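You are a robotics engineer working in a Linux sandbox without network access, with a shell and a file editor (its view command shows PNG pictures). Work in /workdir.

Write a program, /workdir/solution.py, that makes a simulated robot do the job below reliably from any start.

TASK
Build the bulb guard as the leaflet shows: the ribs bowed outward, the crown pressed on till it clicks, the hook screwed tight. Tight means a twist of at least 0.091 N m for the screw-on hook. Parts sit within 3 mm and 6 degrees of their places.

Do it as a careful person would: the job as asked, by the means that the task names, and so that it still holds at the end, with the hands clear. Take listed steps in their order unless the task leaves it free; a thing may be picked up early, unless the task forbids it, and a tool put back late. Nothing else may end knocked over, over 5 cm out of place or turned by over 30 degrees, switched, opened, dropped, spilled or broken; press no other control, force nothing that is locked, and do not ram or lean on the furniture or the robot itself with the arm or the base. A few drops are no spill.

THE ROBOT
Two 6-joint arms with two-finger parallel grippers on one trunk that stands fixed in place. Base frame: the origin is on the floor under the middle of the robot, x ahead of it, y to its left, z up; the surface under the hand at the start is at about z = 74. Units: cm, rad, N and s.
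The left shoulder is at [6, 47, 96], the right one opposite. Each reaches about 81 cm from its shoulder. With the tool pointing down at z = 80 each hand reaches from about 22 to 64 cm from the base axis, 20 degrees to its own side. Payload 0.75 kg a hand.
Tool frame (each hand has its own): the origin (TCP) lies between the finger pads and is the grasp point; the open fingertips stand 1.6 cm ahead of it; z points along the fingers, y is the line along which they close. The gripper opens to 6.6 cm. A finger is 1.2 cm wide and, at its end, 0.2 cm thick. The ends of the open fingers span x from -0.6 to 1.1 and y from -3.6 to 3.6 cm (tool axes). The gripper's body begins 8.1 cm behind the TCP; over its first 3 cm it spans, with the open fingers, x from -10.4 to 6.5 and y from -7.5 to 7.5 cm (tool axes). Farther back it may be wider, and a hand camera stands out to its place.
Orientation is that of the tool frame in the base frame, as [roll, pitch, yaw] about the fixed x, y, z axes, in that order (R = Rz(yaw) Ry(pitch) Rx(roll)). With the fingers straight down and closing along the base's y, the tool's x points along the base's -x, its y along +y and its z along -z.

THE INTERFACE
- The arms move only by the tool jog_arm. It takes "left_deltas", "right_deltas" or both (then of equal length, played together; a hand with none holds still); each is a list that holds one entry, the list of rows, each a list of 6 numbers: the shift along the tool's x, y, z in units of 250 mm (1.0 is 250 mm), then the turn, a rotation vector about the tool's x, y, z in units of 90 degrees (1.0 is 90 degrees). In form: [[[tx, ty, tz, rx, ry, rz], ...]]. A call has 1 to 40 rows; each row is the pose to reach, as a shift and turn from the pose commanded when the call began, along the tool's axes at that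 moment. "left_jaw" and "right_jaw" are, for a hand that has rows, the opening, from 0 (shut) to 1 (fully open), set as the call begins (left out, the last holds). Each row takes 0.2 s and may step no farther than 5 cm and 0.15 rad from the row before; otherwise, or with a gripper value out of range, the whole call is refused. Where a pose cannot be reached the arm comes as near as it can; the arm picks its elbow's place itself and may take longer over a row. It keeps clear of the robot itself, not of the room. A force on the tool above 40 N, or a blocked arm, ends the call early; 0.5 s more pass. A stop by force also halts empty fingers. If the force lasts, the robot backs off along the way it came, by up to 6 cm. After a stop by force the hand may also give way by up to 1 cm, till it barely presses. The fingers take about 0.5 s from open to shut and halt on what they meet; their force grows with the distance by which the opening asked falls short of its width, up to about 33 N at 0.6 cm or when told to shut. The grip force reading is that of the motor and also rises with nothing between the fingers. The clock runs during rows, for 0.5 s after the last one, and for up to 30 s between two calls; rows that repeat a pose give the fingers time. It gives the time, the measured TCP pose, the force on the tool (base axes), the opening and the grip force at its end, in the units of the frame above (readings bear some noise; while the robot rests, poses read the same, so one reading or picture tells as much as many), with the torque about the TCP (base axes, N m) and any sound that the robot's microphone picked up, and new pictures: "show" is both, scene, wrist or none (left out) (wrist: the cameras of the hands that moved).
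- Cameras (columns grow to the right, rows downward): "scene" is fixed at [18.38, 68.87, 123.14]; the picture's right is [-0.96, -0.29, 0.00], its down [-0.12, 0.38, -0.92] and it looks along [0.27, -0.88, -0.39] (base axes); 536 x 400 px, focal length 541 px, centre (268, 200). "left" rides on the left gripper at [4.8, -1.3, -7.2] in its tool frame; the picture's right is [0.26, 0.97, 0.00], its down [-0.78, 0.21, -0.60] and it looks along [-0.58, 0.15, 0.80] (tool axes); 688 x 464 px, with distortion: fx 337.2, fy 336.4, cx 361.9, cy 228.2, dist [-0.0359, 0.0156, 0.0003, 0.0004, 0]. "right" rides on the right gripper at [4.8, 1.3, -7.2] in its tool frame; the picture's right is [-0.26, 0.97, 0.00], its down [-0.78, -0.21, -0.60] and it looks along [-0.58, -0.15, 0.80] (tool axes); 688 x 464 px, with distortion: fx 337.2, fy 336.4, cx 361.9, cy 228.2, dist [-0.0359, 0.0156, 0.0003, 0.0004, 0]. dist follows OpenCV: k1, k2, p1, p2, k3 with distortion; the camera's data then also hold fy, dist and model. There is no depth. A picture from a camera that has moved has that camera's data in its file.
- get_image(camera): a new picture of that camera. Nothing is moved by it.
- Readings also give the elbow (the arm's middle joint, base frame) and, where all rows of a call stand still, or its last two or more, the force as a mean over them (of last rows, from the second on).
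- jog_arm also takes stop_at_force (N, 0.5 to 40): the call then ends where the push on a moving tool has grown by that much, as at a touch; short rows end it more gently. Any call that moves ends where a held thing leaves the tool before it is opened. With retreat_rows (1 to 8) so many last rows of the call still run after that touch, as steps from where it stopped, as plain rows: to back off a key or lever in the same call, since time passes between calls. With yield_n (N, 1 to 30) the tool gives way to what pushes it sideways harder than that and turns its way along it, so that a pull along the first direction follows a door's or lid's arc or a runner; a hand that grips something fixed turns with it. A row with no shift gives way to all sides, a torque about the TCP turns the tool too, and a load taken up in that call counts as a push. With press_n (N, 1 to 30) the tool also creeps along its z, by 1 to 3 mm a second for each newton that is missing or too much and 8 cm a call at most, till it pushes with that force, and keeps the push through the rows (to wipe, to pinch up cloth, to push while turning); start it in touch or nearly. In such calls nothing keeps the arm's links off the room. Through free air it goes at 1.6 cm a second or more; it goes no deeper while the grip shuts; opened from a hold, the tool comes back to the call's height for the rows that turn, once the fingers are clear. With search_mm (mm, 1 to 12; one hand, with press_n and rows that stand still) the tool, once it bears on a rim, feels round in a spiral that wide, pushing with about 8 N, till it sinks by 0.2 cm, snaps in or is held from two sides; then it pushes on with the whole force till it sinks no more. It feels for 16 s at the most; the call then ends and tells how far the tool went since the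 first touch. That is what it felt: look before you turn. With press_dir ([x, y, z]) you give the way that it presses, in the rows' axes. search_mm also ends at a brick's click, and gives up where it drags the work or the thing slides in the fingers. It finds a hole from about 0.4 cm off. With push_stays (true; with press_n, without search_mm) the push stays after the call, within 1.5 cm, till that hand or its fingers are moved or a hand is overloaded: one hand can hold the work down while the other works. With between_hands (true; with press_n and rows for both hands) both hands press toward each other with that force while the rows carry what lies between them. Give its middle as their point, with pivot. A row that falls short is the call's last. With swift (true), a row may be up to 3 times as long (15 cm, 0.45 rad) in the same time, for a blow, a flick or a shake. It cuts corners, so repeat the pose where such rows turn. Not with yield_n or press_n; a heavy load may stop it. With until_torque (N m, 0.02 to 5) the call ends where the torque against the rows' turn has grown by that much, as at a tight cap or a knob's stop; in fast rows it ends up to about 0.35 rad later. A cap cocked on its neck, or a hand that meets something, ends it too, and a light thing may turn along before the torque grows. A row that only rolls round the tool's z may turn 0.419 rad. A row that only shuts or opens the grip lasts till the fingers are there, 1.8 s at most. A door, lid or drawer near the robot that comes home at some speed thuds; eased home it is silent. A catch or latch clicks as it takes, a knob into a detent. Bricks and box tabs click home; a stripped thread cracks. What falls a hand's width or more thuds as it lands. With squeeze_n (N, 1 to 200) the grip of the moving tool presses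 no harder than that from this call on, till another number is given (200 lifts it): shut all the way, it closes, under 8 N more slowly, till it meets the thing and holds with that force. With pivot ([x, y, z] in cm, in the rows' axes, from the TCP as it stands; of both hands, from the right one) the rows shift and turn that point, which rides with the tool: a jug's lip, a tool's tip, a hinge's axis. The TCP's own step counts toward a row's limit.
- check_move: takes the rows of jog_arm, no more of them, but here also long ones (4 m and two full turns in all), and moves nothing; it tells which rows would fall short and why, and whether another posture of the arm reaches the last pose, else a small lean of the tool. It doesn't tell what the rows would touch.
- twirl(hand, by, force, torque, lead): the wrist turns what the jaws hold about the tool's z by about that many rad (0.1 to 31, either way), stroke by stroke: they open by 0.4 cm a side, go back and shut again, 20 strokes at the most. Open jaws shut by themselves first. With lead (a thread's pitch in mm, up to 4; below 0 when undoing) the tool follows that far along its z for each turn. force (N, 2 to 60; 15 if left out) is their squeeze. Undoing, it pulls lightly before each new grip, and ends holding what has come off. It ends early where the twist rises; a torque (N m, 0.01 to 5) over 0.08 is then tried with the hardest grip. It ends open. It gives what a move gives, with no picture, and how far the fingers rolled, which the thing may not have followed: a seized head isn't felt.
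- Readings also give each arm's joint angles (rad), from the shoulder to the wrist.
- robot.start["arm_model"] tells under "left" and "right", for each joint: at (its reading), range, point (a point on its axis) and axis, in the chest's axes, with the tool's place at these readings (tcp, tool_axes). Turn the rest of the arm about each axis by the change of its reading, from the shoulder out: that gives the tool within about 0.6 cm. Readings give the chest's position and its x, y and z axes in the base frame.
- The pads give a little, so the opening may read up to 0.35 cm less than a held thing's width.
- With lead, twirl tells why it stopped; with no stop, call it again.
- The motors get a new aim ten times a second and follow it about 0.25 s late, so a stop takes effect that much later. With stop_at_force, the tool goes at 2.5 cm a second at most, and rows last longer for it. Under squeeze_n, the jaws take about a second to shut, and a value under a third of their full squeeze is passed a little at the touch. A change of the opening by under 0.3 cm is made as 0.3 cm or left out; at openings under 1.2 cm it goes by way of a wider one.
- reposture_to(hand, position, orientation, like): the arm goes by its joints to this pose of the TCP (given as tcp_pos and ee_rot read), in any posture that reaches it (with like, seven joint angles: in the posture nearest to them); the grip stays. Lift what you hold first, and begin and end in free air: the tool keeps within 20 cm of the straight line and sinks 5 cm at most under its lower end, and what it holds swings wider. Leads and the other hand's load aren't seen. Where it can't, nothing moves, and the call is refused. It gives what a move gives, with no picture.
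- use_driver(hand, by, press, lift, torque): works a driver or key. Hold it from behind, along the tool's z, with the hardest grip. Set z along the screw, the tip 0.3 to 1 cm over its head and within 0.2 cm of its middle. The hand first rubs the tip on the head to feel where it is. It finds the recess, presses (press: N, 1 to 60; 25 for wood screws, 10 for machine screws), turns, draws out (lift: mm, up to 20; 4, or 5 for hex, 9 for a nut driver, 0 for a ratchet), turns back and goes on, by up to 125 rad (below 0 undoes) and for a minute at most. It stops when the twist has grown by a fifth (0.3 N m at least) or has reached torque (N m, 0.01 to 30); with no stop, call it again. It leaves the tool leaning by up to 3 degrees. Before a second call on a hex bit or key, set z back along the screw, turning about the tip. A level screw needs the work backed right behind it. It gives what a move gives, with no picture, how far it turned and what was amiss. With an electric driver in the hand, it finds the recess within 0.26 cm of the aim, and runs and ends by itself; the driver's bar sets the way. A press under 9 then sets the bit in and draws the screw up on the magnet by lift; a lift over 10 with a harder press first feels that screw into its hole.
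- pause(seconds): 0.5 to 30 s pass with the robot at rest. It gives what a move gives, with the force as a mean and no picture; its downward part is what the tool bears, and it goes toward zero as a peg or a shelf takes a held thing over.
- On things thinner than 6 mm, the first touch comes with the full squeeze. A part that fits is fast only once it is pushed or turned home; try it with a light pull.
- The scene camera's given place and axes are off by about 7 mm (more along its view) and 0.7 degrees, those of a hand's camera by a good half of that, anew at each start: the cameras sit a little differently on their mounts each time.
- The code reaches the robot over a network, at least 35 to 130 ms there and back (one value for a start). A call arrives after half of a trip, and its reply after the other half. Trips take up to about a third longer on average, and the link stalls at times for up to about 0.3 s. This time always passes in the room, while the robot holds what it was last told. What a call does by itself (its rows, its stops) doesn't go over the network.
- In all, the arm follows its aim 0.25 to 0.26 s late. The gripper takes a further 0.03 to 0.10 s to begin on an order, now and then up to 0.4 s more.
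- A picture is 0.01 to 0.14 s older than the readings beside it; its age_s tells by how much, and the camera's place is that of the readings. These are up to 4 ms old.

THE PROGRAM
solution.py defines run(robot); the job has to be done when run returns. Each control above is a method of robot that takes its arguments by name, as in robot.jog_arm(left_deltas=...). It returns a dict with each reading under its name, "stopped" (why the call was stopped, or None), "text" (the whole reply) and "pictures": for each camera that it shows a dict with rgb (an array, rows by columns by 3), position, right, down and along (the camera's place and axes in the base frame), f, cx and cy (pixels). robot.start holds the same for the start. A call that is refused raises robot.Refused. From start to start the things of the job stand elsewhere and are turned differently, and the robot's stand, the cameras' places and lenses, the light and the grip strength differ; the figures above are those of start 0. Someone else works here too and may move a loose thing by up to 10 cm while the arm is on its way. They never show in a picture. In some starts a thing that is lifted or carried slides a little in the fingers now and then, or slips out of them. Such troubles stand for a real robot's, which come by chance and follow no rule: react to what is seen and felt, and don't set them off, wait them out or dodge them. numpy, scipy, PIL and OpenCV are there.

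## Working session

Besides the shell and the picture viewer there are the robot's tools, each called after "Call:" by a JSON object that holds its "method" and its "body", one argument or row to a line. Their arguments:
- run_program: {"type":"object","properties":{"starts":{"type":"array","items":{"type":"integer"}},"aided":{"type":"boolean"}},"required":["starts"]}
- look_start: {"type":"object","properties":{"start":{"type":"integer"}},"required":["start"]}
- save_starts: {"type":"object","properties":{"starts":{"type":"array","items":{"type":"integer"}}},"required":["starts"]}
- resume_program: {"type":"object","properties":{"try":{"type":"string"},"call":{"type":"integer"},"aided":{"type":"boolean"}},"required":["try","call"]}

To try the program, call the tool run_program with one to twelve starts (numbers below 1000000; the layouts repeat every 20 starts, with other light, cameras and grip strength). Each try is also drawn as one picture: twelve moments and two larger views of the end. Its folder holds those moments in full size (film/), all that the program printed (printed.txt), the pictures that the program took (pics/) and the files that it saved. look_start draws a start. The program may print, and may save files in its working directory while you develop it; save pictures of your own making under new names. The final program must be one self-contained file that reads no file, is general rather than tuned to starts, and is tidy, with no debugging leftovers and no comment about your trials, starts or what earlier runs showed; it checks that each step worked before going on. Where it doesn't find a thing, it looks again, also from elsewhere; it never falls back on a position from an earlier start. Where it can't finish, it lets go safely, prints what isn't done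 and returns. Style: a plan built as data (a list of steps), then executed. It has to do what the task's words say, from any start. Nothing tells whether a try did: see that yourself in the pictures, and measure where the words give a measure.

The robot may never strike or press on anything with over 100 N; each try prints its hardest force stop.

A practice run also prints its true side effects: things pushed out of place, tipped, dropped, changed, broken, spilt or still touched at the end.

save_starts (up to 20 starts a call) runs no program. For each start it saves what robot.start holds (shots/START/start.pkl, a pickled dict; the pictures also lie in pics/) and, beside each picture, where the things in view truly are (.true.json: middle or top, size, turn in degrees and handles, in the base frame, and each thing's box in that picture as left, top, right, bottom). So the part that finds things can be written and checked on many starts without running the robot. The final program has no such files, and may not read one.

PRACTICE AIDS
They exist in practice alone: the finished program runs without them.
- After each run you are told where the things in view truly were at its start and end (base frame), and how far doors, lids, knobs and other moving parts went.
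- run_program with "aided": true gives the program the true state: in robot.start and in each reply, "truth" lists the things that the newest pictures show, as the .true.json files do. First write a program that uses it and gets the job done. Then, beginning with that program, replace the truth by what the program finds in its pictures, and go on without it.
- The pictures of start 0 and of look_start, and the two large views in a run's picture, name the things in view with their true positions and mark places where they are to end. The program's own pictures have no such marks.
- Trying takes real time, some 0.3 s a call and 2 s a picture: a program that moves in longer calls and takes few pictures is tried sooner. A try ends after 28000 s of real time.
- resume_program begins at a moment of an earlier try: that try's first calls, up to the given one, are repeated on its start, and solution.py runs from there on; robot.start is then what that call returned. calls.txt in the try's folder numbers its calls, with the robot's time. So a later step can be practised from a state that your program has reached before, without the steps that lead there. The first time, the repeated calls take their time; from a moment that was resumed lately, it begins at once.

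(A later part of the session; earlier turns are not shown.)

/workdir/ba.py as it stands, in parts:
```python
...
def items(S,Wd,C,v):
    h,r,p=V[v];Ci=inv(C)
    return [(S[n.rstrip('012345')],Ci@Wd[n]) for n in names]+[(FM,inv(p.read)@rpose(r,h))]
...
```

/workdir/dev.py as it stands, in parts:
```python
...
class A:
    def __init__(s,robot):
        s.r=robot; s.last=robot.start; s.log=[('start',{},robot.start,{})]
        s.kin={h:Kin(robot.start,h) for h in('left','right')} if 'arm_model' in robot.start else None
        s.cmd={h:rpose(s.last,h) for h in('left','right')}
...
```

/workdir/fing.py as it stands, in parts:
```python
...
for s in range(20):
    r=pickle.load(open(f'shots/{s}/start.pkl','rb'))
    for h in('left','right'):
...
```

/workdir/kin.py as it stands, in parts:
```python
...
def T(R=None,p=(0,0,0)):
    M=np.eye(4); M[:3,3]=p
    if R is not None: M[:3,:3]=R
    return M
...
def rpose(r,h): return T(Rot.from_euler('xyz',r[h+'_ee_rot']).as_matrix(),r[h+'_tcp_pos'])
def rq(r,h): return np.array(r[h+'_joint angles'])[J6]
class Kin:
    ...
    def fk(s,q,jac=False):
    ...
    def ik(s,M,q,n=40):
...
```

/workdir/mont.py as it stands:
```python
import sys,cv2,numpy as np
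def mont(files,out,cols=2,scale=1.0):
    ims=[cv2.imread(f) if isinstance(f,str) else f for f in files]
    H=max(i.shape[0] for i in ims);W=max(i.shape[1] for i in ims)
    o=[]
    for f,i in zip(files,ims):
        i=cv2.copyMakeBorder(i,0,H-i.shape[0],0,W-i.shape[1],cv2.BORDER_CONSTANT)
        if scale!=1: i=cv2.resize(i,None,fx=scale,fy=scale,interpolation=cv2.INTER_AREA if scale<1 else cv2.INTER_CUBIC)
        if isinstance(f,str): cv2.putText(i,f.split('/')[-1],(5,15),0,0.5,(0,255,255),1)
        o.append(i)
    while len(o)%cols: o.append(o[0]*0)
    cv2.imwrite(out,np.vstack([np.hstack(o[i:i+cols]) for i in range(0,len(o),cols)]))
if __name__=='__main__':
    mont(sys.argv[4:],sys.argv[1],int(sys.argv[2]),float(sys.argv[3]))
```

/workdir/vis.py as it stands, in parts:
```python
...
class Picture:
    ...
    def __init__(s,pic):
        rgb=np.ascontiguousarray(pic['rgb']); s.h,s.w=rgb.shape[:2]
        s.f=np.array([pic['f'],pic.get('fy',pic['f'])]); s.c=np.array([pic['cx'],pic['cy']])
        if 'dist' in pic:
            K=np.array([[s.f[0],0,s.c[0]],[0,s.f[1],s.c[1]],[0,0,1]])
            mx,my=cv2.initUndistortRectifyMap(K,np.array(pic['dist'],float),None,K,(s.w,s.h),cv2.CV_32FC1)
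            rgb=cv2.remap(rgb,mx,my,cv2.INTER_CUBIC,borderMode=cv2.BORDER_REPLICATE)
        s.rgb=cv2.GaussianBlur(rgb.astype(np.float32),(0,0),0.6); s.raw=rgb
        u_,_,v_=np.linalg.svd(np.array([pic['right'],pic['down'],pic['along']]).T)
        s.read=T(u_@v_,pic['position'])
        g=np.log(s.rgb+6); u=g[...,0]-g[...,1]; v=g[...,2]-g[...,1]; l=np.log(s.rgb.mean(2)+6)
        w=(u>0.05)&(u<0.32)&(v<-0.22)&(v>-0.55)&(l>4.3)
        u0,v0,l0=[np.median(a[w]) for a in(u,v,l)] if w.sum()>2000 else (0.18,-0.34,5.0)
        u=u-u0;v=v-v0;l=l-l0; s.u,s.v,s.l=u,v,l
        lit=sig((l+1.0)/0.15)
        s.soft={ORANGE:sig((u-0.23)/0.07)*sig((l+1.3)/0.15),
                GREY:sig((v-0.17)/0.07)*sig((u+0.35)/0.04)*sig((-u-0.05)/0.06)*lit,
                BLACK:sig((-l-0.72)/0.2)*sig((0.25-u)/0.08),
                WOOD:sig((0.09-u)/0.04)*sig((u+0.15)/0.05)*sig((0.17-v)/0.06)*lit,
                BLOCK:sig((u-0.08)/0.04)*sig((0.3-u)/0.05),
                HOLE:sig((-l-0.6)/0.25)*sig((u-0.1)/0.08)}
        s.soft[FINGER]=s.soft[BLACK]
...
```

View /workdir/my/a.png

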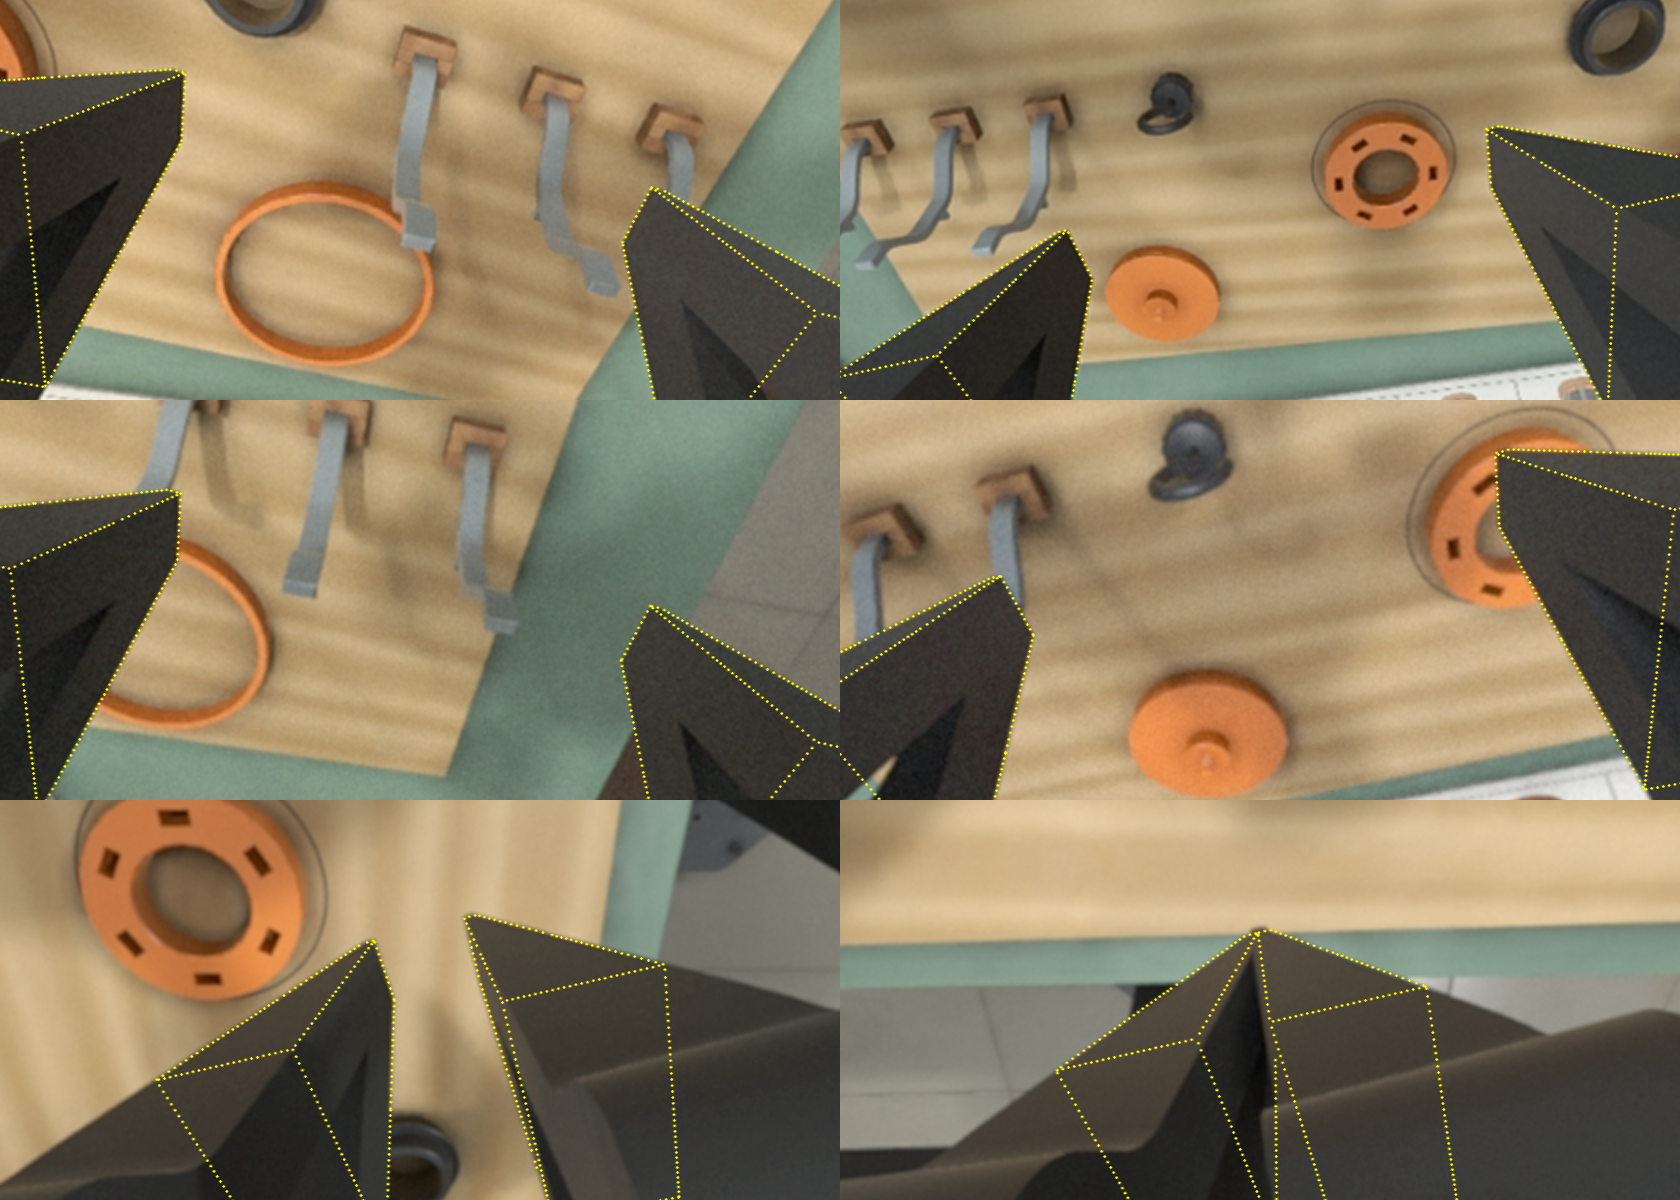

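```bash
cd /workdir && mkdir -p src && cat > src/a_geometry.py <<'E'
import itertools

import cv2
import numpy as np
from scipy.spatial import cKDTree
from scipy.spatial.transform import Rotation

# ---------------------------------------------------------------- poses (cm, rad)

DEG = np.pi / 180
DOWN = np.diag([-1.0, 1.0, -1.0])


def skew(w):
    return np.array([[0, -w[2], w[1]], [w[2], 0, -w[0]], [-w[1], w[0], 0]], float)


def rotation(w):
    angle, k = np.linalg.norm(w), skew(w)
    if angle < 1e-9:
        return np.eye(3) + k
    return np.eye(3) + np.sin(angle) / angle * k + (1 - np.cos(angle)) / angle**2 * k @ k


def pose(turn=None, at=(0, 0, 0)):
    m = np.eye(4)
    m[:3, 3] = at
    if turn is not None:
        m[:3, :3] = turn
    return m


def shift(x=0.0, y=0.0, z=0.0):
    return pose(None, (x, y, z))


def about(axis, degrees):
    return pose(rotation(np.eye(3)["xyz".index(axis)] * degrees * DEG))


def inverse(m):
    return pose(m[:3, :3].T, -m[:3, :3].T @ m[:3, 3])


def twist(x):
    return pose(rotation(x[3:]), x[:3])


def untwist(m):
    return np.r_[m[:3, 3], Rotation.from_matrix(m[:3, :3]).as_rotvec()]


def adjoint(m):
    turn = m[:3, :3]
    return np.block([[turn, skew(m[:3, 3]) @ turn], [np.zeros((3, 3)), turn]])


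def apply(m, points):
    return np.asarray(points, float) @ m[:3, :3].T + m[:3, 3]


def squared_up(axes):
    u, _, v = np.linalg.svd(np.array(axes, float).T)
    return u @ v


def between(a, b, t):
    step = untwist(inverse(a) @ b)
    return a @ twist(step * t)


def heading(m):
    return np.arctan2(m[1, 0], m[0, 0]) / DEG


def tilt(m):
    return np.arccos(np.clip(m[2, 2], -1, 1)) / DEG


def wrapped(degrees, period=360):
    return (degrees + period / 2) % period - period / 2


def spread(xy=0.0, z=0.0, tip=0.0, yaw=0.0):
    """Standard deviations of a pose, from cm and degrees."""
    return np.array([xy, xy, z, tip * DEG, tip * DEG, yaw * DEG])


# ---------------------------------------------------------------- shapes of the parts

WOOD, BLOCK, ORANGE, GREY, BLACK, FINGER, HOLE, INK, ROOM = range(9)


class Mesh:
    """Quad surfaces, each a grid of rings with one paint, and flat marks drawn on them."""

    def __init__(self, surfaces, marks=(), floor=False):
        verts, faces, paint, edges = [], [], [], []
        for grid, colour in surfaces:
            rows, cols = grid.shape[:2]
            i, j = [a.ravel() for a in np.indices((rows - 1, cols))]
            k = (j + 1) % cols
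            quads = np.c_[i * cols + j, i * cols + k, (i + 1) * cols + k, (i + 1) * cols + j]
            quads += sum(map(len, verts))
            face = i * cols + j + len(paint)
            edges.append(np.c_[quads[:, 1], quads[:, 2], face, face - j + k])
            edges.append(np.c_[quads[:, 2], quads[:, 3], face, face + cols][i < rows - 2])
            verts.append(grid.reshape(-1, 3))
            faces.append(quads)
            paint += [colour] * len(quads)
        self.verts, self.faces, self.edges = np.vstack(verts), np.vstack(faces), np.vstack(edges)
        self.paint, self.floor = np.array(paint), floor
        corners = self.verts[self.faces]
        normal = np.cross(corners[:, 2] - corners[:, 0], corners[:, 3] - corners[:, 1])
        self.normal = normal / (np.linalg.norm(normal, axis=1)[:, None] + 1e-12)
        self.centre = corners.mean(1)
        self.sharp = (self.normal[self.edges[:, 2]] * self.normal[self.edges[:, 3]]).sum(1) < 0.6
        self.starts = np.vstack([self.verts[self.edges[:, 0]]] + [p for p, _ in marks])
        self.ends = np.vstack([self.verts[self.edges[:, 1]]] + [np.roll(p, -1, 0) for p, _ in marks])
        self.edge_paint = np.concatenate([self.paint[self.edges[:, 2]]] + [[c] * len(p) for p, c in marks])
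        along = np.vstack([self.starts + t * (self.ends - self.starts) for t in (0, 0.25, 0.5, 0.75)])
        self.cloud = along[np.unique(np.round(along / 0.6), axis=0, return_index=True)[1]]


def circle(radius, z, n=40):
    angle = np.arange(n) * 2 * np.pi / n
    radius = radius * (1 + (np.pi / n) ** 2 / 3)
    return np.c_[radius * np.cos(angle), radius * np.sin(angle), np.full(n, z)]


def lathe(profile, n=40):
    return np.array([circle(radius, z, n) for radius, z in profile])


def rect(x0, x1, y0, y1, z):
    return np.array([[x0, y0, z], [x1, y0, z], [x1, y1, z], [x0, y1, z]], float)


def capped(rings):
    first, last = [np.tile(ring.mean(0), (len(ring), 1)) for ring in (rings[0], rings[-1])]
    return np.array([first, *rings, last])


def box(x0, x1, y0, y1, z0, z1):
    return capped([rect(x0, x1, y0, y1, z0), rect(x0, x1, y0, y1, z1)])


def sweep(path, section):
    """A section (across, y) drawn along a path in the x-z plane."""
    path = np.array(path, float)
    way = np.diff(path, axis=0)
    way /= np.linalg.norm(way, axis=1)[:, None]
    mitre = np.vstack([way[:1], way[:-1] + way[1:], way[-1:]])
    mitre /= (mitre * np.vstack([way, way[-1:]])).sum(1)[:, None]
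    return capped([np.c_[p[0] + section[:, 0] * u[1], section[:, 1], p[1] - section[:, 0] * u[0]]
                   for p, u in zip(path, mitre)])


def rounded(path, cut):
    path = np.array(path, float)
    out = [path[0]]
    for a, b, c in zip(path, path[1:], path[2:]):
        p, q = [b + (end - b) / np.linalg.norm(end - b) * cut for end in (a, c)]
        out += [(1 - t) ** 2 * p + 2 * t * (1 - t) * b + t * t * q for t in (0, 0.33, 0.67, 1)]
    return out + [path[-1]]


BOARD_HALF = (15.5, 37.0)
HOLDERS = [(-6.0, 20.5), (-6.0, 26.7), (-6.0, 32.9), (-7.0, -20.5), (-7.0, -26.7), (-7.0, -32.9)]
COLLAR_TOP, SLOT_RADIUS = 1.6, 3.0
RIB_LINE = [(0, 0), (0, 2.67), (2.2, 5.5), (2.2, 9.45), (0.48, 11.96), (0.48, 13.8)]


def board_mesh():
    xs, ys = np.linspace(-1, 1, 7) * BOARD_HALF[0], np.linspace(-1, 1, 14) * BOARD_HALF[1]
    rim = np.array([(x, ys[0]) for x in xs[:-1]] + [(xs[-1], y) for y in ys[:-1]]
                   + [(x, ys[-1]) for x in xs[:0:-1]] + [(xs[0], y) for y in ys[:0:-1]])
    levels = [(0, -2.1), (1, -2.1)] + [(scale, 0) for scale in (1, 0.8, 0.6, 0.4, 0.2, 0)]
    rings = np.array([np.c_[rim * scale, np.full(len(rim), z)] for scale, z in levels])
    return Mesh([(rings, WOOD)], [(circle(4.655, 0, 48), INK)], floor=True)


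def finger_mesh(opening):
    """Both fingers: the tapering tips, and behind them a rough hull that only hides things."""
    surfaces = []
    for side in (1, -1):
        rings = []
        for back in (7.0, 5.3, 3.6, 1.8, 0.0):
            y = sorted(side * (opening / 2 + d) for d in (0.01 + 0.095 * back, 0.18 + 0.441 * back))
            rings.append(rect(-0.14 - 0.355 * back, 0.86 + 0.196 * back, *y, 1.68 - back))
        surfaces.append((capped(rings), FINGER))
        y = sorted(side * (opening / 2 + d) for d in (0.5, 3.7))
        surfaces.append((box(-2.6, 2.4, *y, -6.0, -4.2), ROOM))
    return Mesh(surfaces)


SLOT_MARKS = [(apply(about("z", 60 * k), rect(2.735, 3.275, -0.52, 0.52, COLLAR_TOP)), HOLE) for k in range(6)]
HOOK_LINE = [(0, 1.4), (0, 2.3)] + [(1.405 * np.cos(a), 3.79 + 1.405 * np.sin(a))
                                    for a in np.linspace(-50, 195, 10) * DEG]
MESHES = {
    "board": board_mesh(),
    "holders": Mesh([(box(x - 0.97, x + 0.97, y - 1.215, y + 1.215, 0, 1.2), BLOCK) for x, y in HOLDERS]),
    "collar": Mesh([(lathe([(2.1, 0.8), (2.1, 0), (3.9, 0), (3.9, 1.6), (2.1, 1.6), (2.1, 0.8)]), ORANGE)],
                   SLOT_MARKS),
    "bush": Mesh([(lathe([(1.7, 1), (1.7, 0), (2.05, 0), (2.05, 1.2), (2.5, 1.2), (2.5, 1.43), (2.04, 1.43),
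                          (2.04, 2.47), (1.7, 2.47), (1.7, 1)], 32), BLACK)]),
    "rib": Mesh([(sweep(rounded(RIB_LINE, 0.8), rect(-0.223, 0.223, -0.5, 0.5, 0)), GREY),
                 (box(2.42, 2.92, -0.5, 0.5, 6.43, 6.775), GREY)]),
    "hoop": Mesh([(lathe([(5.55, 0.7), (5.55, 0), (5.93, 0), (5.93, 1.38), (5.55, 1.38), (5.55, 0.7)], 48),
                   ORANGE)]),
    "crown": Mesh([(lathe([(0, 0), (4.27, 0), (4.27, 1.25), (2.7, 1.25), (1.19, 1.25)]), ORANGE),
                   (lathe([(1.19, 1.25), (1.19, 2.53), (0.32, 2.53), (0.32, 3.33), (0, 3.33)], 20), ORANGE)]),
    "hook": Mesh([(lathe([(0, 0), (1.3, 0), (1.3, 1.2), (0.7, 1.4), (0, 1.4)], 24), BLACK),
                  (sweep(HOOK_LINE, circle(0.27, 0, 10)), BLACK)]),
}


def kind(name):
    return name.split()[0]
E
cat > src/b_pictures.py <<'E'
# ---------------------------------------------------------------- pictures


def soft(x):
    return 0.5 + 0.5 * np.tanh(x)


def sample(image, pixels):
    pixels = np.asarray(pixels, np.float32)
    return cv2.remap(image, pixels[..., 0], pixels[..., 1], cv2.INTER_LINEAR, borderMode=cv2.BORDER_REPLICATE)


class Picture:
    """An undistorted picture with one soft mask for each paint, judged against the board's wood."""

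    def __init__(self, data, camera):
        rgb = np.ascontiguousarray(data["rgb"])
        self.camera = camera
        self.size = np.array(rgb.shape[1::-1])
        self.focal = np.array([data["f"], data.get("fy", data["f"])])
        self.centre = np.array([data["cx"], data["cy"]])
        self.read = pose(squared_up([data["right"], data["down"], data["along"]]), data["position"])
        if "dist" in data:
            lens = np.array([[self.focal[0], 0, self.centre[0]], [0, self.focal[1], self.centre[1]], [0, 0, 1]])
            maps = cv2.initUndistortRectifyMap(lens, np.array(data["dist"], float), None, lens,
                                               tuple(self.size.tolist()), cv2.CV_32FC1)
            rgb = cv2.remap(rgb, *maps, cv2.INTER_CUBIC, borderMode=cv2.BORDER_REPLICATE)
        self.rgb = cv2.GaussianBlur(rgb.astype(np.float32), (0, 0), 0.6)
        log = np.log(self.rgb + 6)
        red, blue, light = log[..., 0] - log[..., 1], log[..., 2] - log[..., 1], np.log(self.rgb.mean(2) + 6)
        wood = (red > 0.05) & (red < 0.32) & (blue < -0.22) & (blue > -0.55) & (light > 4.3)
        red, blue, light = [a - np.float32(np.median(a[wood]) if wood.sum() > 2000 else usual)
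                            for a, usual in ((red, 0.18), (blue, -0.34), (light, 5.0))]
        lit = soft((light + 1.0) / 0.15)
        dark = soft((-light - 0.72) / 0.2) * soft((0.25 - red) / 0.08)
        self.light = light
        self.masks = {
            ORANGE: soft((red - 0.23) / 0.07) * soft((light + 1.3) / 0.15),
            GREY: soft((blue - 0.17) / 0.07) * soft((red + 0.35) / 0.04) * soft((-red - 0.05) / 0.06) * lit,
            WOOD: soft((0.09 - red) / 0.04) * soft((red + 0.15) / 0.05) * soft((0.17 - blue) / 0.06) * lit,
            BLOCK: soft((red - 0.08) / 0.04) * soft((0.3 - red) / 0.05),
            HOLE: soft((-light - 0.6) / 0.25) * soft((red - 0.1) / 0.08),
            BLACK: dark, FINGER: dark}

    def pixels(self, points):
        return points[..., :2] / np.maximum(points[..., 2:], 0.5) * self.focal + self.centre

    def seek(self, outline, reach):
        """Looks along each outline sample's normal for its edge; stores where it is and how clear."""
        steps = np.arange(-reach - 3, reach + 3.01, 0.5)
        lines = outline["pixel"][:, None] + steps[:, None] * outline["normal"][:, None]
        rgb = sample(self.rgb, lines)
        slope = np.linalg.norm(rgb[:, 2:] - rgb[:, :-2], axis=2)[:, 4:-4]
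        steps, score = steps[5:-5], np.zeros_like(slope)
        for paint in np.unique(outline["paint"]):
            rows = (outline["paint"] == paint) & ~outline["plain"]
            if rows.any() and paint == INK:
                light = sample(self.light, lines[rows])
                score[rows] = (np.minimum(light[:, :-10], light[:, 10:]) - light[:, 5:-5]) / 0.25
                slope[rows] = ((light[:, :-10] + light[:, 10:]) / 2 - light[:, 5:-5]) * 100
            elif rows.any():
                mask = sample(self.masks[paint], lines[rows])
                score[rows] = (mask[:, :-10] + mask[:, 2:-8] - mask[:, 10:] - mask[:, 8:-2]) / 2
        if reach <= 3:
            score[outline["plain"]] = 0.6
        slope = np.maximum(slope, 0)
        peak = np.zeros(slope.shape, bool)
        peak[:, 1:-1] = (slope[:, 1:-1] >= slope[:, :-2]) & (slope[:, 1:-1] > slope[:, 2:])
        merit = np.clip(score, 0, 1) * slope / (slope + 8) * peak / (1 + 0.5 * (steps / reach) ** 2)
        row, best = np.arange(len(merit)), np.clip(merit.argmax(1), 1, len(steps) - 2)
        a, b, c = slope[row, best - 1], slope[row, best], slope[row, best + 1]
        offset = steps[best] + 0.5 * np.clip(0.5 * (a - c) / np.minimum(a - 2 * b + c, -1e-6), -0.5, 0.5)
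        outline["hit"] = outline["pixel"] + offset[:, None] * outline["normal"]
        outline["weight"] = (np.clip((score[row, best] - 0.2) / 0.3, 0, 1) * np.clip((b - 3) / 10, 0, 1)
                             * peak[row, best] * np.where(outline["plain"], 0.4, 1))

    def motion(self, outline, placed):
        """How far each sample moves along its normal for a twist of the thing in the camera's frame."""
        points = apply(placed, outline["point"])
        across = outline["normal"] * self.focal / points[:, 2:]
        gradient = np.c_[across, -(across * points[:, :2]).sum(1) / points[:, 2]]
        return np.c_[gradient, np.cross(points, gradient)]

    def misfit(self, outline, placed):
        return ((self.pixels(apply(placed, outline["point"])) - outline["hit"]) * outline["normal"]).sum(1)

    def best_shift(self, outlines, span):
        """The shift in pixels that best lays the outlines on their paints."""
        steps = np.arange(-span, span + 1, 2.0)
        shifts = np.array(list(itertools.product(steps, steps)))
        total = np.zeros(len(shifts))
        for outline in outlines:
            for paint in set(outline["paint"][~outline["plain"]]) - {INK}:
                rows = np.flatnonzero((outline["paint"] == paint) & ~outline["plain"])
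                worth = min(len(rows), np.sqrt(60 * len(rows)))
                rows = rows[::max(1, len(rows) // 100)]
                mask = cv2.GaussianBlur(self.masks[paint], (0, 0), 1.5)
                for side in (1, -1):
                    spots = outline["pixel"][rows] - side * 3 * outline["normal"][rows]
                    total += side * worth * sample(mask, spots + shifts[:, None]).mean(1)
        return shifts[np.argmax(total / (1 + 0.2 * (shifts**2).sum(1) / span**2))]


class Render:
    """Which face each pixel would show, for things given as name: (mesh, pose in the camera's frame)."""

    def __init__(self, picture, things):
        self.picture, self.things, self.front = picture, things, {}
        quads, order, normals, centres, owners, paints = [], [], [], [], [], []
        for number, (name, (mesh, placed)) in enumerate(things.items()):
            verts, centre = apply(placed, mesh.verts), apply(placed, mesh.centre)
            normal = mesh.normal @ placed[:3, :3].T
            self.front[name] = (normal * centre).sum(1) < 0
            quad = picture.pixels(verts)[mesh.faces]
            shown = (self.front[name] & (verts[mesh.faces][..., 2].min(1) > 1.0)
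                     & (quad.max(1) > 0).all(1) & (quad.min(1) < picture.size).all(1))
            quads.append(quad[shown])
            order.append(np.linalg.norm(centre[shown], axis=1) + 1e3 * mesh.floor)
            normals.append(normal[shown])
            centres.append(centre[shown])
            owners.append(np.full(shown.sum(), number))
            paints.append(mesh.paint[shown])
        self.normal, self.centre = np.vstack(normals + [[0, 0, -1]]), np.vstack(centres + [[0, 0, 1e4]])
        self.owner, self.paint = np.concatenate(owners + [[-1]]), np.concatenate(paints + [[ROOM]])
        self.faces = np.full(picture.size[::-1], -1, np.int32)
        quads = np.round(np.vstack(quads) * 8).astype(np.int32)
        for face in np.argsort(-np.concatenate(order)).tolist():
            cv2.fillConvexPoly(self.faces, quads[face], face, 8, 3)

    def face_at(self, pixels):
        x, y = np.clip(np.round(pixels).astype(int), 0, self.picture.size - 1).T
        return self.faces[y, x]

    def outline(self, name):
        """Samples, 3 pixels apart, of the thing's edges that nothing hides."""
        (mesh, placed), picture = self.things[name], self.picture
        one, other = self.front[name][mesh.edges[:, 2]], self.front[name][mesh.edges[:, 3]]
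        marks = apply(placed, mesh.starts[len(one):]) @ placed[:3, 2] < 0
        chosen = np.flatnonzero(np.r_[(one != other) | (one & other & mesh.sharp), marks]
                                & (mesh.edge_paint != ROOM))
        a, b = apply(placed, mesh.starts[chosen]), apply(placed, mesh.ends[chosen])
        run = picture.pixels(b) - picture.pixels(a)
        length = np.linalg.norm(run, axis=1) * (a[:, 2] > 1) * (b[:, 2] > 1)
        travelled = np.arange(1.5, length.sum(), 3.0)
        k = np.searchsorted(np.cumsum(length), travelled)
        share = (1 - (np.cumsum(length)[k] - travelled) / length[k])[:, None]
        edge, point = chosen[k], a[k] + share * (b[k] - a[k])
        pixel = picture.pixels(point)
        outward = np.r_[np.where(one, 1.0, -1.0), np.ones(len(marks))][edge]
        normal = np.c_[-run[k, 1], run[k, 0]] * (outward / length[k])[:, None]
        seen = (pixel > 4).all(1) & (pixel < picture.size - 5).all(1)
        for aside in (-1.5, 0.0, 2.0):
            face = self.face_at(pixel + aside * normal)
            plane, height = (self.centre[face] * self.normal[face]).sum(1), (point * self.normal[face]).sum(1)
            behind = (1 - plane / np.minimum(height, -1e-6)) * np.linalg.norm(point, axis=1) > 0.3
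            own = (self.owner[face] == list(self.things).index(name)) & (height - plane > -0.06)
            seen &= ~behind | own
        paint, ground = mesh.edge_paint[edge], self.paint[self.face_at(pixel + 2.5 * normal)]
        plain = (np.r_[one & other, np.zeros(len(marks), bool)][edge] | (ground == paint)
                 | (np.isin(ground, (BLACK, FINGER)) & np.isin(paint, (BLACK, FINGER))))
        point = mesh.starts[edge] + share * (mesh.ends[edge] - mesh.starts[edge])
        seen &= (paint != FINGER) | (~plain & (point[:, 2] > -1.5))
        samples = dict(point=point, pixel=pixel, normal=normal, paint=paint, plain=plain)
        return {key: value[seen] for key, value in samples.items()}
E
cat > src/c_belief.py <<'E'
# ---------------------------------------------------------------- what is known about arms and parts

HANDS = ("left", "right")
JOINTS = [0, 1, 3, 4, 5, 6]
WOBBLE = spread(0.15, 0.15, 0.25, 0.25)


class Chain:
    """An arm's kinematics."""

    def __init__(self, model, chest):
        self.zero, self.limits = np.array(model["at"])[JOINTS], np.array(model["range"])[JOINTS]
        self.points = np.array(model["point"])[JOINTS] + chest
        self.axes = np.array(model["axis"])[JOINTS]
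        self.axes /= np.linalg.norm(self.axes, axis=1)[:, None]
        self.tool = pose(squared_up(model["tool_axes"]), np.add(model["tcp"], chest))

    def links(self, q):
        """The tool's pose, and each joint's axis and a point on it."""
        turn, at, axes, points = np.eye(3), np.zeros(3), [], []
        for axis, point, angle in zip(self.axes, self.points, q - self.zero):
            axes.append(turn @ axis)
            points.append(turn @ point + at)
            turn = turn @ rotation(axis * angle)
            at = points[-1] - turn @ point
        return pose(turn, at) @ self.tool, np.array(axes), np.array(points)

    def forward(self, q):
        return self.links(q)[0]

    def solve(self, goal, q):
        """The joint angles near q that give this pose, and by how much they miss it."""
        scale = np.array([1, 1, 1, 20, 20, 20.0])
        for _ in range(30):
            tool, axes, points = self.links(q)
            turn = Rotation.from_matrix(goal[:3, :3] @ tool[:3, :3].T).as_rotvec()
            error = np.r_[goal[:3, 3] - tool[:3, 3], turn] * scale
            if np.linalg.norm(error) < 1e-3:
                break
            slope = np.c_[np.cross(axes, tool[:3, 3] - points), axes].T * scale[:, None]
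            step = np.linalg.solve(slope.T @ slope + 0.05 * np.eye(6), slope.T @ error)
            q = np.clip(q + step / max(1, np.abs(step).max() / 0.4), *self.limits.T)
        return q, np.linalg.norm(error)


class Belief:
    """A tree of frames with one joint covariance (a Kalman filter).

    "left joints" holds that arm's encoder offsets, "left" is its true tool frame and carries
    "left camera" and whatever the hand holds.
    """

    def __init__(self, chains):
        self.chains, self.angles, self.opening = chains, {}, {}
        self.parent, self.local, self.block, self.cov = {}, {}, {}, np.zeros((0, 0))
        for hand in HANDS:
            self.put(hand + " joints", None, np.zeros(6), np.full(6, 2.5 * DEG))
            self.put(hand, hand + " joints", np.eye(4), WOBBLE)

    def put(self, name, parent, local, sigma):
        """Sets a frame afresh, forgetting what was known of it."""
        if name not in self.block:
            self.block[name] = slice(len(self.cov), len(self.cov) + 6)
            self.cov = np.pad(self.cov, (0, 6))
        block = self.block[name]
        self.parent[name], self.local[name] = parent, local
        self.cov[block], self.cov[:, block] = 0, 0
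        self.loosen(name, sigma)

    def loosen(self, name, sigma):
        self.cov[self.block[name], self.block[name]] += np.diag(np.square(sigma))

    def where(self, name, seen_from=None):
        if seen_from is not None:
            return inverse(self.where(seen_from)) @ self.where(name)
        if name is None:
            return np.eye(4)
        if name.endswith("joints"):
            return self.chains[kind(name)].forward(self.angles[kind(name)] + self.local[name])
        return self.where(self.parent[name]) @ self.local[name]

    def slope(self, name):
        """The frame's twist in the base frame for a change of each unknown."""
        if name is None:
            return np.zeros((6, len(self.cov)))
        slope = self.slope(self.parent[name])
        if name.endswith("joints"):
            _, axes, points = self.chains[kind(name)].links(self.angles[kind(name)] + self.local[name])
            slope[:, self.block[name]] = np.c_[np.cross(points, axes), axes].T
        else:
            slope[:, self.block[name]] = adjoint(self.where(name))
        return slope

    def relative_slope(self, name, other):
        return adjoint(inverse(self.where(name))) @ (self.slope(name) - self.slope(other))

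    def doubt(self, name, other):
        slope = self.relative_slope(name, other)
        return np.sqrt(np.abs(np.diag(slope @ self.cov @ slope.T)))

    def attach(self, name, parent, sigma):
        """From now on the frame moves with another parent."""
        change = np.eye(len(self.cov))
        change[self.block[name]] = self.relative_slope(name, parent)
        self.cov = change @ self.cov @ change.T
        self.local[name], self.parent[name] = self.where(name, parent), parent
        self.loosen(name, sigma)

    def moved(self, hand, angles):
        """New encoder readings: the part of the arm's error that depends on posture fades with travel."""
        travel = np.abs(angles - self.angles.get(hand, angles)) @ [1, 1, 1, 0.7, 0.7, 0.3]
        self.angles[hand] = angles
        keep, block = np.exp(-travel / 0.6), self.block[hand]
        self.local[hand] = twist(untwist(self.local[hand]) * keep)
        self.cov[block] *= keep
        self.cov[:, block] *= keep
        self.loosen(hand, WOBBLE * np.sqrt(1 - keep**2))
        self.loosen(hand + " joints", np.full(6, 0.05 * DEG * np.sqrt(travel)))

    def step_from(self, origin, step):
        for name, block in self.block.items():
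            self.local[name] = (origin[name] + step[block] if name.endswith("joints")
                                else origin[name] @ twist(step[block]))

    def insist(self, name, other, wanted, sigma):
        """Takes in that the frame has this pose in the other one; an infinite sigma leaves an axis free."""
        rows = np.isfinite(sigma)
        slope = self.relative_slope(name, other)[rows]
        error = untwist(inverse(self.where(name, other)) @ wanted)[rows]
        gain = self.cov @ slope.T @ np.linalg.inv(slope @ self.cov @ slope.T + np.diag(sigma[rows] ** 2))
        self.step_from(dict(self.local), gain @ error)
        self.cov = self.cov - gain @ slope @ self.cov

    def render(self, picture, without=()):
        view = inverse(self.where(picture.camera))
        meshes = {name: MESHES[kind(name)] for name in self.local if kind(name) in MESHES}
        meshes.update({hand: finger_mesh(self.opening[hand]) for hand in HANDS})
        return Render(picture, {name: (mesh, view @ self.where(name))
                                for name, mesh in meshes.items() if name not in without})

    def outlines(self, picture, without=()):
        render = self.render(picture, without)
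        other_hand = [hand for hand in HANDS if hand != kind(picture.camera)]
        found = {name: render.outline(name) for name in render.things if name not in other_hand}
        return {name: outline for name, outline in found.items() if len(outline["point"]) >= 6}

    def pixel_slope(self, picture, name, outline):
        view = inverse(self.where(picture.camera))
        placed = view @ self.where(name)
        return picture.motion(outline, placed) @ adjoint(view) @ (self.slope(name) - self.slope(picture.camera))

    def align(self, picture, names, without, span):
        """A rough first step: shifts these things' outlines together onto their paints."""
        outlines = {name: o for name, o in self.outlines(picture, without).items() if name in names}
        if not outlines:
            return np.zeros(len(self.cov))
        offset = picture.best_shift(outlines.values(), span)
        slope = np.vstack([self.pixel_slope(picture, name, o) for name, o in outlines.items()])
        wanted = np.concatenate([o["normal"] @ offset for o in outlines.values()])
        worth = 3 / len(wanted)
        return self.cov @ np.linalg.solve(np.eye(len(self.cov)) + worth * slope.T @ slope @ self.cov,
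                                          worth * slope.T @ wanted)

    def fit(self, pictures, without=(), rough=()):
        """Lays the models' edges on the pictures' edges.

        Returns for each thing in view the share of its outline that was found, and the outline's length.
        """
        origin, step, unit = dict(self.local), np.zeros(len(self.cov)), np.eye(len(self.cov))
        for picture, (names, span) in itertools.product(pictures, rough):
            step += self.align(picture, names, without, span)
            self.step_from(origin, step)
        widest = {}
        for narrowing in (1.0, 0.65, 0.4, 0.22, 0.0, 0.0):
            if narrowing and widest and max(widest.values()) * narrowing < 2.5:
                continue
            evidence = []
            for picture in pictures:
                for name, outline in self.outlines(picture, without).items():
                    if (picture, name) not in widest:
                        slope = self.pixel_slope(picture, name, outline)
                        widest[picture, name] = np.clip(3.5 * np.sqrt(((slope @ self.cov) * slope).sum(1).max()), 4, 16)
                    reach = max(2, round(widest[picture, name] * narrowing))
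                    picture.seek(outline, reach)
                    evidence.append((picture, name, outline, reach, self.pixel_slope(picture, name, outline)))
            for tightening in (2, 3, 5):
                information, pull = np.zeros_like(unit), np.zeros(len(unit))
                for picture, name, outline, reach, slope in evidence:
                    scale = max(reach / tightening, 0.5)
                    misfit = outline["misfit"] = picture.misfit(outline, self.where(name, picture.camera))
                    weight = 0.5 * outline["weight"] / (1 + (misfit / scale) ** 2 / 2) ** 2 / max(scale, 1) ** 2
                    weight *= min(1, np.sqrt(100 / len(weight)))
                    information += slope.T @ (slope * weight[:, None])
                    pull -= slope.T @ (weight * misfit)
                cov = np.linalg.solve(unit + self.cov @ information, self.cov)
                step = cov @ (pull + information @ step)
                self.step_from(origin, step)
        self.cov = (cov + cov.T) / 2
        tally = {}
        for _, name, outline, _, _ in evidence:
            found = (np.abs(outline["misfit"]) < 1.2) & (outline["weight"] > 0.15)
            tally[name] = np.r_[tally.get(name, []), found[~outline["plain"]]]
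        return {name: (found.mean(), len(found)) for name, found in tally.items() if len(found)}
E
cat > build.py <<'E'
import glob
src='\n\n'.join(open(f).read() for f in sorted(glob.glob('/workdir/src/*.py')))
open('/workdir/core.py','w').write(src)
E
python3 build.py && python3 -c "import core"
```

```text
(no output)
```

```bash
cd /workdir && ls src && wc -l core.py && python3 - <<'E'
import pickle,numpy as np
from kin import *
np.set_printoptions(precision=2,suppress=True,linewidth=200)
L=pickle.load(open('runs/003_start0/log.pkl','rb'))
h='right';k=Kin(L[0][2],h);X=[];Y=[]
for n,a,r,c in L[2:]:
    if h+'_tcp_pos' not in r: continue
    q=rq(r,h); qc,e=k.ik(c[h],q); qm,_=k.ik(rpose(r,h),q)
    F,J,_=k.fk(q,True); J=J.copy();J[:3]/=100
    X.append(qc-qm);Y.append(J.T@np.r_[r[h+'_ft_force'],r[h+'_wrist_torque']])
X=np.array(X);Y=np.array(Y)
for j in range(6): print(j,np.polyfit(X[:,j],Y[:,j],1),np.corrcoef(X[:,j],Y[:,j])[0,1].round(2))
print(L[5][2]['text'][:900])
E
```

```text
a_geometry.py
b_pictures.py
c_belief.py
590 core.py
0 [-7.81 -0.05] -0.09
1 [7.91 0.29] 0.26
2 [-85.91  -0.68] -0.75
3 [-2.66 -0.02] -0.1
4 [50.64 -0.14] 0.42
5 [-1.71 -0.  ] -0.34
time: 6.7
left_tcp_pos: [32.0, 24.83, 100.95]
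left_ee_rot: [3.119, -0.026, -3.14]
left_ft_force: [2.3, -2.3, -0.2]
left_mean force: [2.67, -2.6, 0.53]
left_wrist_torque: [0.06, 0.03, 0.02]
left_grip_width: 6.6
left_grip_force: 0.0
left_joint angles: [0.707, -0.021, 0.0, 1.766, 0.0, 1.431, 0.705]
left_elbow: [10.09, 43.5, 126.1]
right_tcp_pos: [31.24, -20.05, 101.31]
right_ee_rot: [-3.136, -0.009, -3.073]
right_ft_force: [3.3, 2.3, 1.3]
right_mean force: [2.96, 2.69, 0.9]
right_wrist_torque: [-0.04, 0.05, 0.0]
right_grip_width: 6.6
right_grip_force: 0.1
right_joint angles: [0.817, 0.051, 0.0, 1.669, 0.002, 1.435, 0.747]
right_elbow: [11.09, -41.6, 125.7]
right joints allow a turn about the tool's z of: [2.269, -3.665]
chest position: [-0.0, -0.01, 96.01]
chest axes: [[1.0, 0.0, 0.0], [0.0, 1.0, 0.0], [0.0, 0.0, 1.0]]
```

```bash
cd /workdir && python3 - <<'E'
import re
s=open('src/c_belief.py').read()
s=s.replace('''            q = np.clip(q + step / max(1, np.abs(step).max() / 0.4), *self.limits.T)
        return q, np.linalg.norm(error)''','''            q = q + step / max(1, np.abs(step).max() / 0.4)
            q = np.r_[np.clip(q, *self.limits.T)[:5], wrapped(q[5], 2 * np.pi)]
        return q, np.linalg.norm(error)''')
s+='''
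    def scan(self, picture, name, stances, xs, ys):
        """Tries the thing in each stance all over a grid in its parent's frame; returns the best poses."""
        paint, inside, outside = PROBES[kind(name)]
        view = self.where(self.parent[name], picture.camera)
        known = self.render(picture, without=[name] + [n for n in self.local if self.parent[n] == name])
        owners = [k for k, n in enumerate(known.things) if n in HANDS or paint in known.things[n][0].paint]
        clear = np.pad(~np.isin(known.owner, owners)[known.faces][1:-1, 1:-1], 1).astype(np.float32)
        mask = cv2.GaussianBlur(picture.masks[paint], (0, 0), 1.0) * clear
        spots = np.array([(x, y, 0) for x in xs for y in ys])
        offsets = (spots @ view[:3, :3].T).astype(np.float32)[:, None]
        scores = []
        for stance in stances:
            inner, outer = [picture.pixels(apply(view @ stance, p).astype(np.float32) + offsets)
                            for p in (inside, outside.reshape(-1, 3))]
            around = sample(mask, outer).reshape(len(spots), 2, -1).min(1) + 1 - sample(clear, outer[:, :len(inside)])
            scores.append((sample(mask, inner) * (1 - np.minimum(around, 1))).mean(1))
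        scores, best = np.array(scores), []
        for _ in range(3):
            stance, spot = np.unravel_index(scores.argmax(), scores.shape)
            best.append((scores[stance, spot], shift(*spots[spot]) @ stances[stance]))
            scores[:, np.linalg.norm(spots - spots[spot], axis=1) < 2.5] = 0
        return best
'''
open('src/c_belief.py','w').write(s)
s=open('src/a_geometry.py').read()
s=s.replace('''def kind(name):''','''def round_probes(paint, inner, outer, top):
    return paint, circle(inner, top, 16), np.array([circle(outer, z, 16) for z in (0, top)])


def board_probes():
    sides = [(x * BOARD_HALF[0], y, 0, x, 0, 0) for x in (1, -1) for y in np.linspace(-33, 33, 12)]
    ends = [(x, y * BOARD_HALF[1], 0, 0, y, 0) for y in (1, -1) for x in np.linspace(-12, 12, 9)]
    rim, outward = np.hsplit(np.array(sides + ends), 2)
    return WOOD, rim - 1.5 * outward, np.array([rim + 1.5 * outward - [0, 0, z] for z in (0, 2.1)])


# For searching: a paint, points on the thing, and for each of them two points beside it.
PROBES = {"board": board_probes(), "collar": round_probes(ORANGE, 3.4, 4.6, 1.6),
          "bush": round_probes(BLACK, 1.85, 3.1, 2.0), "hoop": round_probes(ORANGE, 5.74, 6.7, 1.0),
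          "crown": round_probes(ORANGE, 3.7, 5.0, 1.25), "hook": round_probes(BLACK, 0.8, 2.0, 1.2)}


def kind(name):''')
open('src/a_geometry.py','w').write(s)
E
python3 build.py
cat > dbg.py <<'E'
from core import *
COL={WOOD:(255,0,255),BLOCK:(0,255,255),ORANGE:(0,255,0),GREY:(255,0,0),BLACK:(0,255,255),FINGER:(255,255,0),HOLE:(0,255,255),INK:(0,0,255)}
def overlay(b,pic,z=1,crop=None,without=()):
    im=cv2.resize((255*np.clip(pic.rgb/255.,0,1)**0.8).astype(np.uint8),None,fx=z,fy=z,interpolation=cv2.INTER_CUBIC)
    for n,o in b.outlines(pic,without).items():
        for p,c in zip(o['pixel'],o['paint']): cv2.circle(im,tuple(np.round(((p+0.5)*z-0.5)*8).astype(int).tolist()),5 if z<2 else 8,COL[c],-1,cv2.LINE_AA,3)
    if crop: x,y,w,h=crop; im=im[int(y*z):int((y+h)*z),int(x*z):int((x+w)*z)]
    return im[...,::-1].copy()
def sup(s): return {k:(round(float(a),2),n) for k,(a,n) in s.items()}
def fmt(m):
    x=untwist(m); return '[%.2f %.2f %.2f | %.1f %.1f %.1f]'%(*x[:3],*(x[3:]/DEG))
E
cat > t2.py <<'E'
import pickle,json,time,sys
from dbg import *
from mont import mont
out=[]
for s in range(20):
    r=pickle.load(open(f'shots/{s}/start.pkl','rb'))
    import glob
    tr={t['name']:t for f in glob.glob(f'shots/{s}/pics/*.true.json') for t in json.load(open(f))['things']}
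    b=Belief({h:Chain(r['arm_model'][h],r['chest position']) for h in HANDS})
    for h in HANDS: b.moved(h,np.array(r[h+'_joint angles'])[JOINTS]); b.opening[h]=6.6
    p=Picture(r['pictures']['scene'],'scene camera')
    b.put('scene camera',None,p.read,spread(.5,.7,.5,.5))
    b.put('board',None,shift(45,0,76.1),spread(1,.3,0,2))
    t=time.time()
    c=b.scan(p,'board',[about('z',a)@shift(z=0) for a in range(-15,16,3)],np.arange(30,62,1.),np.arange(-25,26,1.)) if 0 else None
    c=b.scan(p,'board',[shift(z=76.1)@about('z',a) for a in range(-15,16,3)],np.arange(30,62,1.),np.arange(-25,26,1.))
    b.put('board',None,c[0][1],spread(1,.3,0,2)); b.put('holders','board',np.eye(4),spread())
    for i,(x,y) in enumerate(HOLDERS): b.put('rib %d'%i,'board',shift(x,y,0)@about('y',3.2),spread(.03,.02,1,1))
    t1=time.time()-t
    su=b.fit([p])
    T=[v for k,v in tr.items() if 'board' in k][0]
    res=[]
    for n in('collar','crown','hoop','bush','hook'):
        b.put(n,'board',np.eye(4),spread(.5))
        k=b.scan(p,n,[np.eye(4)],np.arange(-15,15,.4),np.arange(-36,36,.4)); b.put(n,'board',k[0][1],spread(.5)); res.append('%s %.2f/%.2f (%.1f,%.1f)'%(n,k[0][0],k[1][0],*k[0][1][:2,3]))
    print(s,'%.2f/%.2f'%(c[0][0],c[1][0]),np.round(b.where('board')[:2,3]-T['centre'][:2],1),round(su['board'][0],2),' '.join(res),round(t1,2))
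    out.append(overlay(b,p))
mont(out[:12],'my/a.png',4,0.8)
E
python3 t2.py
```

```text
0 0.62/0.54 [-0.1 -0.8] 0.83 collar 0.89/0.87 (8.2,-16.4) crown 0.78/0.39 (-0.2,-0.0) hoop 0.79/0.21 (7.4,19.2) bush 0.87/0.69 (-7.4,13.2) hook 0.90/0.60 (-7.0,-12.0) 0.15
1 0.67/0.58 [0.3 0.5] 0.8 collar 0.92/0.86 (-0.2,0.4) crown 0.86/0.57 (8.2,-16.4) hoop 0.59/0.24 (7.4,18.8) bush 0.85/0.71 (-7.4,13.2) hook 0.85/0.77 (-7.0,-12.0) 0.15
2 0.64/0.58 [ 1.4 -1. ] 0.84 collar 0.96/0.85 (8.2,-17.2) crown 0.82/0.51 (0.2,-0.0) hoop 0.75/0.36 (7.4,18.8) bush 0.82/0.75 (-7.4,13.2) hook 0.87/0.52 (-7.0,-12.4) 0.25
3 0.75/0.63 [ 1.3 -0.5] 0.73 collar 0.90/0.85 (-0.2,0.4) crown 0.86/0.58 (8.2,-16.4) hoop 0.70/0.33 (7.8,18.8) bush 0.85/0.74 (-7.4,12.8) hook 0.82/0.65 (-8.2,-10.0) 0.23
4 0.76/0.56 [ 0.8 -0.6] 0.77 collar 0.93/0.88 (-0.2,0.4) crown 0.89/0.59 (8.2,-16.8) hoop 0.69/0.26 (7.8,18.8) bush 0.89/0.73 (-7.4,13.2) hook 0.79/0.66 (-7.8,-10.4) 0.14
5 0.61/0.53 [1.1 0.1] 0.76 collar 0.93/0.91 (-0.2,0.4) crown 0.91/0.52 (8.2,-16.8) hoop 0.79/0.23 (7.4,19.2) bush 0.90/0.67 (-7.8,13.2) hook 0.87/0.54 (-7.0,-12.0) 0.21
6 0.73/0.60 [0.9 0.4] 0.78 collar 0.95/0.70 (8.2,-17.6) crown 0.65/0.53 (0.2,-0.0) hoop 0.72/0.43 (7.4,18.8) bush 0.77/0.75 (-7.4,13.2) hook 0.83/0.56 (-7.0,-12.8) 0.22
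7 0.74/0.55 [ 0.4 -2.5] 0.75 collar 0.89/0.88 (-0.2,1.6) crown 0.92/0.60 (8.6,-16.0) hoop 0.82/0.20 (7.4,21.2) bush 0.91/0.51 (-7.8,15.2) hook 0.83/0.57 (-7.4,-10.8) 0.2
8 0.72/0.65 [-1.4  0.8] 0.82 collar 0.91/0.70 (8.2,-17.6) crown 0.67/0.57 (-0.2,-0.0) hoop 0.68/0.53 (7.0,17.6) bush 0.80/0.77 (-7.8,8.4) hook 0.88/0.68 (-7.0,-12.8) 0.16
9 0.73/0.58 [0.4 1.7] 0.83 collar 0.97/0.70 (8.2,-17.6) crown 0.64/0.52 (0.2,-0.0) hoop 0.71/0.66 (6.6,17.2) bush 0.81/0.79 (-8.2,9.6) hook 0.82/0.66 (-7.0,-12.8) 0.18
10 0.82/0.66 [0.5 0.2] 0.78 collar 0.89/0.77 (-0.2,-0.0) crown 0.80/0.52 (8.2,-17.2) hoop 0.75/0.38 (7.4,18.8) bush 0.88/0.75 (-7.4,13.2) hook 0.85/0.65 (-7.8,-12.8) 0.15
11 0.72/0.57 [0.6 1. ] 0.84 collar 0.92/0.76 (-0.2,-0.4) crown 0.81/0.54 (8.2,-17.2) hoop 0.73/0.55 (7.0,17.6) bush 0.81/0.77 (-7.4,13.2) hook 0.84/0.62 (-7.4,-13.2) 0.17
12 0.81/0.64 [-2.3  0.7] 0.61 collar 0.83/0.66 (-0.2,0.4) crown 0.67/0.53 (8.2,-16.0) hoop 0.65/0.46 (7.4,18.8) bush 0.76/0.75 (-7.4,12.8) hook 0.84/0.71 (-7.8,-9.6) 0.16
13 0.66/0.61 [0.1 1.7] 0.78 collar 0.89/0.85 (8.2,-16.0) crown 0.81/0.41 (-0.2,-0.0) hoop 0.85/0.22 (7.4,19.2) bush 0.91/0.66 (-7.4,13.2) hook 0.83/0.57 (-7.0,-12.0) 0.14
14 0.68/0.56 [0.1 0.2] 0.77 collar 0.92/0.87 (-0.2,0.4) crown 0.88/0.62 (8.2,-16.8) hoop 0.67/0.28 (7.8,18.8) bush 0.86/0.72 (-7.4,13.2) hook 0.79/0.65 (-7.8,-10.4) 0.19
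15 0.72/0.53 [1.7 7.4] 0.52 collar 0.95/0.86 (8.2,-22.8) crown 0.86/0.56 (-0.2,-4.4) hoop 0.77/0.47 (7.0,14.8) bush 0.77/0.76 (-8.2,7.2) hook 0.82/0.65 (-7.4,-18.8) 0.16
16 0.68/0.57 [-0.2 -1.5] 0.82 collar 0.88/0.81 (8.2,-16.0) crown 0.78/0.40 (0.2,-0.0) hoop 0.76/0.24 (7.8,18.8) bush 0.91/0.67 (-7.4,13.2) hook 0.84/0.59 (-7.0,-12.0) 0.19
17 0.65/0.61 [  1.1 -11.5] 0.36 collar 0.84/0.76 (8.2,-5.6) crown 0.73/0.51 (-0.2,11.2) hoop 0.85/0.39 (7.8,30.8) bush 0.82/0.76 (-7.4,25.2) hook 0.87/0.87 (-7.8,1.6) 0.14
18 0.79/0.56 [0.6 0.3] 0.41 collar 0.88/0.87 (-0.2,-0.0) crown 0.88/0.56 (8.2,-16.8) hoop 0.67/0.26 (7.4,19.2) bush 0.86/0.63 (-7.8,13.2) hook 0.78/0.63 (-7.0,-12.4) 0.15
19 0.85/0.69 [-0.3  0. ] 0.51 collar 0.82/0.74 (8.2,-15.6) crown 0.69/0.39 (-0.2,-0.0) hoop 0.69/0.29 (7.4,18.8) bush 0.80/0.70 (-7.4,13.2) hook 0.78/0.59 (-7.0,-11.2) 0.15
```

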